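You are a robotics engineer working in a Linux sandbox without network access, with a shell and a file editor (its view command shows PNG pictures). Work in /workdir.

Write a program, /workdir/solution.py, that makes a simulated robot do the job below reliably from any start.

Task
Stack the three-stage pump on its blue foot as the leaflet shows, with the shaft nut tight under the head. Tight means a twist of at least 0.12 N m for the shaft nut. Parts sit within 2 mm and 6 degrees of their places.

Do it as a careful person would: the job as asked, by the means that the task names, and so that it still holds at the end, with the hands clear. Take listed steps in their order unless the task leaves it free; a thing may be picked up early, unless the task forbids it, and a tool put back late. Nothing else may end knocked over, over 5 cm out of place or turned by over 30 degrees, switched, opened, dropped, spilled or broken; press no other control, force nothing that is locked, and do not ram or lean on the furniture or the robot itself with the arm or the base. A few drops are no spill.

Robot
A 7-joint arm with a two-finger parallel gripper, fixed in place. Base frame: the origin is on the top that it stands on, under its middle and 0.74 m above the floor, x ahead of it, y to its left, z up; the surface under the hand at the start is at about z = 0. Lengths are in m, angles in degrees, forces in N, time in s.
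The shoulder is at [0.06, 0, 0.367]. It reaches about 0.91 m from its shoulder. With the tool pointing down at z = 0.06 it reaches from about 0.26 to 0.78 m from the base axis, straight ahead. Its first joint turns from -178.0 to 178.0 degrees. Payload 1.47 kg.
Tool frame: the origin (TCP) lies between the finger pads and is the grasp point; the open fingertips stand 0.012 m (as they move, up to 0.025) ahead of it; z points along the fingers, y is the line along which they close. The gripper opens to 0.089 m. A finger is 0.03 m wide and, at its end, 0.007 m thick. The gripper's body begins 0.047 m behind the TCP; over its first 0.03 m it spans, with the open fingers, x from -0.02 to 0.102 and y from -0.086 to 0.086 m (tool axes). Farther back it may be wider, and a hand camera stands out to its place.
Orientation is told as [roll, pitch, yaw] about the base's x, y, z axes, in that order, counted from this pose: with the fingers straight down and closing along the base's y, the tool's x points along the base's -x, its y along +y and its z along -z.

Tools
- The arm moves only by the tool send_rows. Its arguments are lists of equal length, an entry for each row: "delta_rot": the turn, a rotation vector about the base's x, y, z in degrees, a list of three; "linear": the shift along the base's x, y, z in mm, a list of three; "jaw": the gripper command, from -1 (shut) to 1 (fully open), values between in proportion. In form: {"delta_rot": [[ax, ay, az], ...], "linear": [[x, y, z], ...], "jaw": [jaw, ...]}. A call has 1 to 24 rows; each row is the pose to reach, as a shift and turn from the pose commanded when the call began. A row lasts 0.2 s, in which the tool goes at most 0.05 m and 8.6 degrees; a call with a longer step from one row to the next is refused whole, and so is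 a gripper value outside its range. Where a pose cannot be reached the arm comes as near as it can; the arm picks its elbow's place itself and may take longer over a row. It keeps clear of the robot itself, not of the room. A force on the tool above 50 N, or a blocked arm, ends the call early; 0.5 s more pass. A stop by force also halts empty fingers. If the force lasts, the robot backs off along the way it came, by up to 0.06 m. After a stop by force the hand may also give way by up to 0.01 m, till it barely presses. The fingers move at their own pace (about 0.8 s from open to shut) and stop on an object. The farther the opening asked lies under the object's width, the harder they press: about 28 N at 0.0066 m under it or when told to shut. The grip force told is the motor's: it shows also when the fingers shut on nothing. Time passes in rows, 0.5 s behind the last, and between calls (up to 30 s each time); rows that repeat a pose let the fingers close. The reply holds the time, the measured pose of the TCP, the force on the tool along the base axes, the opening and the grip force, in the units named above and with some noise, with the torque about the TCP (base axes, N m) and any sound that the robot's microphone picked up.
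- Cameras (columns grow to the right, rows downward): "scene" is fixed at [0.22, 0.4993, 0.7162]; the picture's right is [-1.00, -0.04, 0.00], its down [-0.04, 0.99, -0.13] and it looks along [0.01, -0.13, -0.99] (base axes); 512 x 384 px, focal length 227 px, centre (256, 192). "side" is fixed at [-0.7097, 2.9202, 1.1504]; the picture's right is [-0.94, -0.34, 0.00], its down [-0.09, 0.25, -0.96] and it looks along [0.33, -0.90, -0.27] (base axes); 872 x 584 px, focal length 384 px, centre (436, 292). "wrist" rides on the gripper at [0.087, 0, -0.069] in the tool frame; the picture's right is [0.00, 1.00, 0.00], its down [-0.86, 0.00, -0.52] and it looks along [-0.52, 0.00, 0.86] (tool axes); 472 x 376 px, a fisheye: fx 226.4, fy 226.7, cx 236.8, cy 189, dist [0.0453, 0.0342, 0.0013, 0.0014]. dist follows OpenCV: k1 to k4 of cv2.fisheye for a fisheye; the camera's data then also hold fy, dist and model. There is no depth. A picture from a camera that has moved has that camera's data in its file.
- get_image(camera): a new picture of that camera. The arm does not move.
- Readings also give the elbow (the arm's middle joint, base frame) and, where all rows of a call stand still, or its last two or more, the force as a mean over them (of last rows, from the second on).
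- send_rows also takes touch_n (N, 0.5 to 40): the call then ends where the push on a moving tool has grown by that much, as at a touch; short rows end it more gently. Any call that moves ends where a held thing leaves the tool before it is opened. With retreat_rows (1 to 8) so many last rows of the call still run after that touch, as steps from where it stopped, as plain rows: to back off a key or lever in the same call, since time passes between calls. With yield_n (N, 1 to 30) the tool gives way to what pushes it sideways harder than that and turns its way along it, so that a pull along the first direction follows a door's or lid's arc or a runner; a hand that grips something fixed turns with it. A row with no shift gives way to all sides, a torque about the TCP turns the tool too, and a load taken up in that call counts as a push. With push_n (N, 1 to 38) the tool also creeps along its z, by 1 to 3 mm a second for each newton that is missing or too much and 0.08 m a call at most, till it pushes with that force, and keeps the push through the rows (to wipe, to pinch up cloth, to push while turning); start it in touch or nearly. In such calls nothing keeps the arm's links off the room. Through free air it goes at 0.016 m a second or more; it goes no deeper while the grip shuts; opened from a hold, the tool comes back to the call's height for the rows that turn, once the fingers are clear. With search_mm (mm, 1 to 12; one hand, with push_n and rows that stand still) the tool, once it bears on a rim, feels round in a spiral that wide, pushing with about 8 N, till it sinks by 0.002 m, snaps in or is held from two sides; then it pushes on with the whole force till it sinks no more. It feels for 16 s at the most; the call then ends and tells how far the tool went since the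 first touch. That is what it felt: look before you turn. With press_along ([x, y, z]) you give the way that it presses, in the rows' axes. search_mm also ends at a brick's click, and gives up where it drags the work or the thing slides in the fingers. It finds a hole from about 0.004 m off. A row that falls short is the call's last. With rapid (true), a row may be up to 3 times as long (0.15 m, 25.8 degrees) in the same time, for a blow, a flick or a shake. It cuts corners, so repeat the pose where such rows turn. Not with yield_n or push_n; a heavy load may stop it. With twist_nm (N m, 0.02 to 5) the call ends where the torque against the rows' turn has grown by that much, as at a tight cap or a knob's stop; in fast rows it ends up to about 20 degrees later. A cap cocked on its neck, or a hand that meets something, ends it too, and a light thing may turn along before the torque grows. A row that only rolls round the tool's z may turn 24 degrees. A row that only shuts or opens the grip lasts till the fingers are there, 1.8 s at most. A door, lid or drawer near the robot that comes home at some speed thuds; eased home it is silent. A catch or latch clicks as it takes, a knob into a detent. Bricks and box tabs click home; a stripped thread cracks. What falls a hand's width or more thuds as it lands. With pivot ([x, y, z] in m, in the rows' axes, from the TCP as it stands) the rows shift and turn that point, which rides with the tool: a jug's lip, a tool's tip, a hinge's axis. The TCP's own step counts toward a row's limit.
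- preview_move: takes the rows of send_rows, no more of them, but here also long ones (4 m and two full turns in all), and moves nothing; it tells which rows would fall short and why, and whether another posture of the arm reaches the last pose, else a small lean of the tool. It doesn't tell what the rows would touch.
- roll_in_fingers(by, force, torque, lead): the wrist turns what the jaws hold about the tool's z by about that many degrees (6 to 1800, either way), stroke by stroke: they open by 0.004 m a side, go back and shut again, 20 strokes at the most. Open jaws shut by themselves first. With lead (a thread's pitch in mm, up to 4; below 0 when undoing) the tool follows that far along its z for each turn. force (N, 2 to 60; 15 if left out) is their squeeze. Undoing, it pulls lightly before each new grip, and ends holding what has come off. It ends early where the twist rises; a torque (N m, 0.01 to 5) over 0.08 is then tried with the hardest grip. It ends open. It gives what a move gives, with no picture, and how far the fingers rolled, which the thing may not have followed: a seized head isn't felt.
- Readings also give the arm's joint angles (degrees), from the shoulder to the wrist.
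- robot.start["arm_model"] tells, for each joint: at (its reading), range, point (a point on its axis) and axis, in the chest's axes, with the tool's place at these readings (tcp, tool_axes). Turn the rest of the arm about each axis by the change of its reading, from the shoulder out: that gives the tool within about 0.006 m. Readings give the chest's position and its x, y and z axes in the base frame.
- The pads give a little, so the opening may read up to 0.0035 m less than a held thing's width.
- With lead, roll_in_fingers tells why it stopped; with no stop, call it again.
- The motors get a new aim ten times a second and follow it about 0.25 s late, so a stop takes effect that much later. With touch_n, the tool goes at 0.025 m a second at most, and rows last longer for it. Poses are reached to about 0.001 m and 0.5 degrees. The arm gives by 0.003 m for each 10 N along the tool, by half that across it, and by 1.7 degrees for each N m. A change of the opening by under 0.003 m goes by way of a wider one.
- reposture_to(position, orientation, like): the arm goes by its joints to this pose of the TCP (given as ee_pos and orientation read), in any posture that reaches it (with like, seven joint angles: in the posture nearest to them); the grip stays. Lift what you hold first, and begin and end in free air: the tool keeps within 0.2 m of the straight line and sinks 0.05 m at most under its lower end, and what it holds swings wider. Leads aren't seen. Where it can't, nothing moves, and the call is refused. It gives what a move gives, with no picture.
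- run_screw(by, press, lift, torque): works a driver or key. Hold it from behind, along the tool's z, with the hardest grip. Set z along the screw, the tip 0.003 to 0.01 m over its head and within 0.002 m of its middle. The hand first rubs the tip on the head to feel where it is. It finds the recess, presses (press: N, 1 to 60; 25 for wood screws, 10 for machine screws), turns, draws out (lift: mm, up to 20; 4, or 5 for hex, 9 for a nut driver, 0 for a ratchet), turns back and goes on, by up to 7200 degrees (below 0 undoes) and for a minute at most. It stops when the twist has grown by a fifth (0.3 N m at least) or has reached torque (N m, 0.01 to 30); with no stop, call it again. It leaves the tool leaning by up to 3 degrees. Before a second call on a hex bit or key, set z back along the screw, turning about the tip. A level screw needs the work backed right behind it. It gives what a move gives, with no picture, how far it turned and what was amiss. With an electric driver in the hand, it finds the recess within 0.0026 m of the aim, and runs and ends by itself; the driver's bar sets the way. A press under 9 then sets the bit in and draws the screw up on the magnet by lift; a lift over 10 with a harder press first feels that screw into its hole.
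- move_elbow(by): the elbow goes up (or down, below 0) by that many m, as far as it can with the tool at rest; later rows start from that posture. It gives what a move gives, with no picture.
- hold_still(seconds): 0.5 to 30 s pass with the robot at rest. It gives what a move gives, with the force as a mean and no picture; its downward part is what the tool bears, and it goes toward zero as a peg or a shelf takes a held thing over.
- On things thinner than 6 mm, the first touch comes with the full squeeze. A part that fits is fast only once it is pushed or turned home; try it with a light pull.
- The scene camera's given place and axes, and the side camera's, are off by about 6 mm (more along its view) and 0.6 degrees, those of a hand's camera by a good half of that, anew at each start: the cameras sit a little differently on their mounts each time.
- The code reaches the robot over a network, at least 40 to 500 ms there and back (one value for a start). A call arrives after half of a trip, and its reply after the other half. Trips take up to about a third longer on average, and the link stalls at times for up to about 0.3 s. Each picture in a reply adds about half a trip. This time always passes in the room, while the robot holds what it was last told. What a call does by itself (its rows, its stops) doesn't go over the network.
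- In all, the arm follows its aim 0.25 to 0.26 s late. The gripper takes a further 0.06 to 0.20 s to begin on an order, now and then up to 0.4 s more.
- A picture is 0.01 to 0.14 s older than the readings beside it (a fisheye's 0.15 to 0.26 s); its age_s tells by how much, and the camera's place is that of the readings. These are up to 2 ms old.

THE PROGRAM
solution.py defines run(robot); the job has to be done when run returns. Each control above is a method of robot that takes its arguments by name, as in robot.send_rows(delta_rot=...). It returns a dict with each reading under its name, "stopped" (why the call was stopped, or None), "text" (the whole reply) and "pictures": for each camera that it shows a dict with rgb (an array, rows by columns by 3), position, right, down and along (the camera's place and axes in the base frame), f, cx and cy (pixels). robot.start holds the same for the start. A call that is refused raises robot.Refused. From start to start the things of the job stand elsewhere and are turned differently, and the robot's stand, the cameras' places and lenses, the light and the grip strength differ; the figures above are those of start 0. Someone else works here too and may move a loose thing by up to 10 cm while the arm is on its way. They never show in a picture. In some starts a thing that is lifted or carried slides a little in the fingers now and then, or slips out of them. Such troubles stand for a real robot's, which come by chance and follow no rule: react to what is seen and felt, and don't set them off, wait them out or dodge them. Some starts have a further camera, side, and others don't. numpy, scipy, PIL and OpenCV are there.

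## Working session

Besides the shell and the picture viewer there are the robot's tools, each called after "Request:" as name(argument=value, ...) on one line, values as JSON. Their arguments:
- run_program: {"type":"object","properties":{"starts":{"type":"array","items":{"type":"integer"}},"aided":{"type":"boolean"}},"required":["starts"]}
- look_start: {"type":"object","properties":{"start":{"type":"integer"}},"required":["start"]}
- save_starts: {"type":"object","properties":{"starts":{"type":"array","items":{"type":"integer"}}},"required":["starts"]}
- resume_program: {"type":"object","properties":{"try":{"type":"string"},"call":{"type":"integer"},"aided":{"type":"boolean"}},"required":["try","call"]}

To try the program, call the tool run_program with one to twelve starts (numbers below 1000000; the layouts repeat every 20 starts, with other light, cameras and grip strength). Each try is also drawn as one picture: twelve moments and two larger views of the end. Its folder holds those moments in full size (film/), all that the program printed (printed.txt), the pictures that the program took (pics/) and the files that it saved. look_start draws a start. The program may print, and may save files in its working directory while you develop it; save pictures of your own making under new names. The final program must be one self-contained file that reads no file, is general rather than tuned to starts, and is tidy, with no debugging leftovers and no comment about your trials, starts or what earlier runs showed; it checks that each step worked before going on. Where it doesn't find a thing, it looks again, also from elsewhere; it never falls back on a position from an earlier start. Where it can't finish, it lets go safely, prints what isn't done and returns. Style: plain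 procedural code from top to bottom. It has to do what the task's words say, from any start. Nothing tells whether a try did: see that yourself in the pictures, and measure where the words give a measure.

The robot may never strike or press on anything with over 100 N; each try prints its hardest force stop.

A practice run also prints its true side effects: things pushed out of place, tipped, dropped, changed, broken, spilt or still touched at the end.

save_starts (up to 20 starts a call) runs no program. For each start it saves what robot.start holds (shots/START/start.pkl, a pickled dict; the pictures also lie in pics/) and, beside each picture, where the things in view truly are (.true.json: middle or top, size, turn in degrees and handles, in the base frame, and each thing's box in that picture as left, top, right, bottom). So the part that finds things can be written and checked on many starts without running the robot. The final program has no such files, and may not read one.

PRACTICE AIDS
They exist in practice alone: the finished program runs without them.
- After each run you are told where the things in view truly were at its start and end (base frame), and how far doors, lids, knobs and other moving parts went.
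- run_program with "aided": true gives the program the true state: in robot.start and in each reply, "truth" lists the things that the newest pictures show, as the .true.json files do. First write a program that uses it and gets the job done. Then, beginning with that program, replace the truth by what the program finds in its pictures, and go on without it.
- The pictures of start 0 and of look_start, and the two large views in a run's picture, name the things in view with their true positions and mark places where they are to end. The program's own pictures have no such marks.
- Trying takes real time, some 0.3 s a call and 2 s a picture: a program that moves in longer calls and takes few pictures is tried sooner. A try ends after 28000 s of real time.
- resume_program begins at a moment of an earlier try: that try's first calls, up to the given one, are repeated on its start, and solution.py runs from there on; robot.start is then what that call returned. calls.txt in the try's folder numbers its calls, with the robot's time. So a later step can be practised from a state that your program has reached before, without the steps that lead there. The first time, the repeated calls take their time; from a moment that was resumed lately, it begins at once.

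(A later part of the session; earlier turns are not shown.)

Request:
run_program(starts=[0,1,8,10,11,12], aided=true)

```text
start 0: the program ran to its end; ended at 483 s after 297 calls; force stops 0; side effects: none; picture: runs/020_start0/film.png
truly, at the start (base frame, m): shaft spacer middle [0.441, 0.343, 0.008], turned -147.0 degrees; stage chamber middle [0.149, 0.392, 0.019], turned -137.0 degrees; stage impeller middle [0.484, 0.272, 0.008], turned 98.0 degrees; shaft spacer middle [0.348, 0.634, 0.008], turned 90.0 degrees; stage chamber middle [0.475, 0.578, 0.019], turned 128.0 degrees; stage impeller middle [0.278, -0.054, 0.008], turned -73.0 degrees; shaft spacer middle [0.404, 0.4, 0.008], turned 31.0 degrees; stage chamber middle [0.31, 0.408, 0.019], turned -153.0 degrees; stage impeller middle [0.457, 0.152, 0.008], turned -159.0 degrees; pump head middle [0.192, 0.127, 0.019], turned 67.0 degrees; shaft nut middle [0.362, -0.077, 0.008], turned -78.0 degrees
truly, at the end (base frame, m): shaft spacer middle [0.33, 0.266, 0.031], turned -116.0 degrees; stage chamber middle [0.149, 0.392, 0.019], turned -137.0 degrees; stage impeller middle [0.484, 0.272, 0.008], turned 98.0 degrees; shaft spacer middle [0.348, 0.634, 0.008], turned 90.0 degrees; stage chamber middle [0.475, 0.578, 0.019], turned 128.0 degrees; stage impeller middle [0.278, -0.054, 0.008], turned -73.0 degrees; shaft spacer middle [0.35, 0.441, 0.017], turned 95.0 degrees; stage chamber middle [0.336, 0.426, 0.019], turned -152.0 degrees; stage impeller middle [0.457, 0.152, 0.008], turned -159.0 degrees; pump head middle [0.192, 0.127, 0.019], turned 67.0 degrees; shaft nut middle [0.362, -0.077, 0.008], turned -78.0 degrees; leaflet middle [0.648, 0.286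, 0.133], turned -92.0 degrees
Stopped: the spacer could not be put on. Not put on: spacer, chamber, impeller, spacer, chamber, impeller, spacer, chamber, impeller, nut, head.
calls 297 previews 42

start 1: the program ran to its end; ended at 1510 s after 725 calls; force stops 0; side effects: none; picture: runs/020_start1/film.png
truly, at the start (base frame, m): shaft spacer middle [0.311, -0.272, 0.008], turned -7.0 degrees; stage chamber middle [0.16, -0.548, 0.019], turned 90.0 degrees; stage impeller middle [0.381, -0.376, 0.008], turned 83.0 degrees; shaft spacer middle [0.3, -0.468, 0.008], turned -143.0 degrees; stage chamber middle [0.199, -0.759, 0.019], turned -98.0 degrees; stage impeller middle [0.156, -0.437, 0.008], turned -73.0 degrees; shaft spacer middle [0.362, -0.216, 0.008], turned 111.0 degrees; stage chamber middle [0.339, -0.626, 0.019], turned 106.0 degrees; stage impeller middle [0.331, 0.092, 0.008], turned -92.0 degrees; pump head middle [0.219, 0.03, 0.019], turned 82.0 degrees; shaft nut middle [0.358, -0.502, 0.008], turned -133.0 degrees; leaflet middle [-0.045, -0.458, 0.133], turned 93.0 degrees
truly, at the end (base frame, m): shaft spacer middle [0.271, -0.366, 0.031], turned -10.0 degrees; stage chamber middle [0.16, -0.548, 0.019], turned 90.0 degrees; stage impeller middle [0.381, -0.376, 0.008], turned 83.0 degrees; shaft spacer middle [0.433, -0.234, 0.008], turned -180.0 degrees; stage chamber middle [0.199, -0.759, 0.019], turned -98.0 degrees; stage impeller middle [0.156, -0.437, 0.008], turned -73.0 degrees; shaft spacer middle [0.349, -0.344, 0.011], turned -170.0 degrees; stage chamber middle [0.339, -0.626, 0.019], turned 106.0 degrees; stage impeller middle [0.331, 0.092, 0.008], turned -92.0 degrees; pump head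 middle [0.219, 0.03, 0.019], turned 82.0 degrees; shaft nut middle [0.358, -0.502, 0.008], turned -133.0 degrees
Stopped: the spacer could not be put on. Not put on: spacer, chamber, impeller, spacer, chamber, impeller, spacer, chamber, impeller, nut, head.
calls 725 previews 75

start 8: the program ran to its end; ended at 1654 s after 769 calls; force stops 0; side effects: none; picture: runs/020_start8/film.png
truly, at the start (base frame, m): shaft spacer middle [0.482, 0.427, 0.008], turned 89.0 degrees; stage chamber middle [0.297, 0.41, 0.019], turned 103.0 degrees; stage impeller middle [0.416, 0.138, 0.008], turned -34.0 degrees; shaft spacer middle [0.673, 0.284, 0.008], turned -1.0 degrees; stage chamber middle [0.172, 0.454, 0.019], turned -84.0 degrees; stage impeller middle [0.596, 0.222, 0.008], turned -176.0 degrees; shaft spacer middle [0.692, 0.161, 0.008], turned -29.0 degrees; stage chamber middle [0.172, 0.195, 0.019], turned 67.0 degrees; stage impeller middle [0.766, 0.265, 0.008], turned 171.0 degrees; pump head middle [0.768, 0.432, 0.019], turned -24.0 degrees; shaft nut middle [0.558, 0.374, 0.008], turned 129.0 degrees
truly, at the end (base frame, m): shaft spacer middle [0.482, 0.427, 0.008], turned 89.0 degrees; stage chamber middle [0.297, 0.41, 0.019], turned 103.0 degrees; stage impeller middle [0.416, 0.138, 0.008], turned -34.0 degrees; shaft spacer middle [0.436, 0.33, 0.031], turned 22.0 degrees; stage chamber middle [0.172, 0.454, 0.019], turned -84.0 degrees; stage impeller middle [0.596, 0.222, 0.008], turned -176.0 degrees; shaft spacer middle [0.495, 0.077, 0.008], turned -47.0 degrees; stage chamber middle [0.172, 0.195, 0.019], turned 67.0 degrees; stage impeller middle [0.766, 0.265, 0.008], turned 171.0 degrees; pump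 head middle [0.768, 0.432, 0.019], turned -24.0 degrees; shaft nut middle [0.558, 0.374, 0.008], turned 129.0 degrees
Stopped: the spacer could not be put on. Not put on: spacer, chamber, impeller, spacer, chamber, impeller, spacer, chamber, impeller, nut, head.
calls 769 previews 75

start 10: the program ran to its end; ended at 1739 s after 834 calls; force stops 0; side effects: none; picture: runs/020_start10/film.png
truly, at the start (base frame, m): shaft spacer middle [0.351, 0.275, 0.008], turned 133.0 degrees; stage chamber middle [0.253, -0.112, 0.019], turned 143.0 degrees; stage impeller middle [0.314, -0.236, 0.008], turned -111.0 degrees; shaft spacer middle [0.472, 0.153, 0.008], turned -9.0 degrees; stage chamber middle [0.349, 0.448, 0.019], turned 76.0 degrees; stage impeller middle [0.557, -0.007, 0.008], turned -130.0 degrees; shaft spacer middle [0.277, 0.128, 0.008], turned -67.0 degrees; stage chamber middle [0.178, 0.252, 0.019], turned -10.0 degrees; stage impeller middle [0.733, -0.068, 0.008], turned -11.0 degrees; pump head middle [0.575, -0.26, 0.019], turned -51.0 degrees; shaft nut middle [0.603, 0.068, 0.008], turned -179.0 degrees
truly, at the end (base frame, m): shaft spacer middle [0.489, -0.107, 0.008], turned 131.0 degrees; stage chamber middle [0.253, -0.112, 0.019], turned 143.0 degrees; stage impeller middle [0.314, -0.236, 0.008], turned -111.0 degrees; shaft spacer middle [0.4, 0.067, 0.031], turned -15.0 degrees; stage chamber middle [0.349, 0.448, 0.019], turned 76.0 degrees; stage impeller middle [0.557, -0.007, 0.008], turned -130.0 degrees; shaft spacer middle [0.277, 0.128, 0.008], turned -67.0 degrees; stage chamber middle [0.178, 0.252, 0.019], turned -10.0 degrees; stage impeller middle [0.733, -0.068, 0.008], turned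 -11.0 degrees; pump head middle [0.575, -0.26, 0.019], turned -51.0 degrees; shaft nut middle [0.603, 0.068, 0.008], turned -179.0 degrees; leaflet middle [0.623, 0.278, 0.133], turned -49.0 degrees
Stopped: the spacer could not be put on. Not put on: spacer, chamber, impeller, spacer, chamber, impeller, spacer, chamber, impeller, nut, head.
calls 834 previews 104

start 11: the program ran to its end; ended at 824 s after 437 calls; force stops 0; side effects: none; picture: runs/020_start11/film.png
truly, at the start (base frame, m): shaft spacer middle [0.235, -0.046, 0.008], turned -4.0 degrees; stage chamber middle [0.461, 0.132, 0.019], turned -163.0 degrees; stage impeller middle [0.594, 0.06, 0.008], turned 63.0 degrees; shaft spacer middle [0.385, 0.064, 0.008], turned 150.0 degrees; stage chamber middle [0.224, 0.181, 0.019], turned 85.0 degrees; stage impeller middle [0.614, -0.125, 0.008], turned -87.0 degrees; shaft spacer middle [0.526, -0.308, 0.008], turned 139.0 degrees; stage chamber middle [0.333, -0.017, 0.019], turned -59.0 degrees; stage impeller middle [0.726, -0.226, 0.008], turned -78.0 degrees; pump head middle [0.559, -0.399, 0.019], turned -62.0 degrees; shaft nut middle [0.446, -0.15, 0.008], turned -128.0 degrees
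truly, at the end (base frame, m): stage chamber middle [0.506, -0.039, 0.047], turned 172.0 degrees; stage impeller middle [0.505, -0.039, 0.047], turned 74.0 degrees; stage chamber middle [0.506, -0.039, 0.111], turned -11.0 degrees; stage chamber middle [0.506, -0.039, 0.079], turned -43.0 degrees; stage impeller middle [0.506, -0.039, 0.111], turned -45.0 degrees; pump head middle [0.506, -0.039, 0.143], turned -29.0 degrees; shaft nut middle [0.506, -0.039, 0.126], turned -128.0 degrees; leaflet middle [0.744, 0.16, 0.133], turned -40.0 degrees
calls 437 previews 54

start 12: the program ran to its end; ended at 1573 s after 755 calls; force stops 0; side effects: none; picture: runs/020_start12/film.png
truly, at the start (base frame, m): shaft spacer middle [0.357, 0.112, 0.008], turned 92.0 degrees; stage chamber middle [0.242, 0.455, 0.019], turned -179.0 degrees; stage impeller middle [0.501, 0.47, 0.008], turned -92.0 degrees; shaft spacer middle [0.37, 0.206, 0.008], turned 31.0 degrees; stage chamber middle [0.104, 0.437, 0.019], turned 147.0 degrees; stage impeller middle [0.759, 0.391, 0.008], turned 95.0 degrees; shaft spacer middle [0.204, 0.164, 0.008], turned 114.0 degrees; stage chamber middle [0.108, 0.251, 0.019], turned 27.0 degrees; stage impeller middle [0.626, 0.347, 0.008], turned 133.0 degrees; pump head middle [0.785, 0.24, 0.019], turned -137.0 degrees; shaft nut middle [0.249, 0.369, 0.008], turned -79.0 degrees
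truly, at the end (base frame, m): shaft spacer middle [0.469, 0.165, 0.008], turned 99.0 degrees; stage chamber middle [0.242, 0.455, 0.019], turned -179.0 degrees; stage impeller middle [0.501, 0.47, 0.008], turned -92.0 degrees; shaft spacer middle [0.385, 0.331, 0.031], turned 42.0 degrees; stage chamber middle [0.104, 0.437, 0.019], turned 147.0 degrees; stage impeller middle [0.759, 0.391, 0.008], turned 95.0 degrees; shaft spacer middle [0.204, 0.164, 0.008], turned 114.0 degrees; stage chamber middle [0.108, 0.251, 0.019], turned 27.0 degrees; stage impeller middle [0.626, 0.347, 0.008], turned 133.0 degrees; pump head middle [0.785, 0.24, 0.019], turned -137.0 degrees; shaft nut middle [0.249, 0.369, 0.008], turned -79.0 degrees
Stopped: the spacer could not be put on. Not put on: spacer, chamber, impeller, spacer, chamber, impeller, spacer, chamber, impeller, nut, head.
calls 755 previews 77
```

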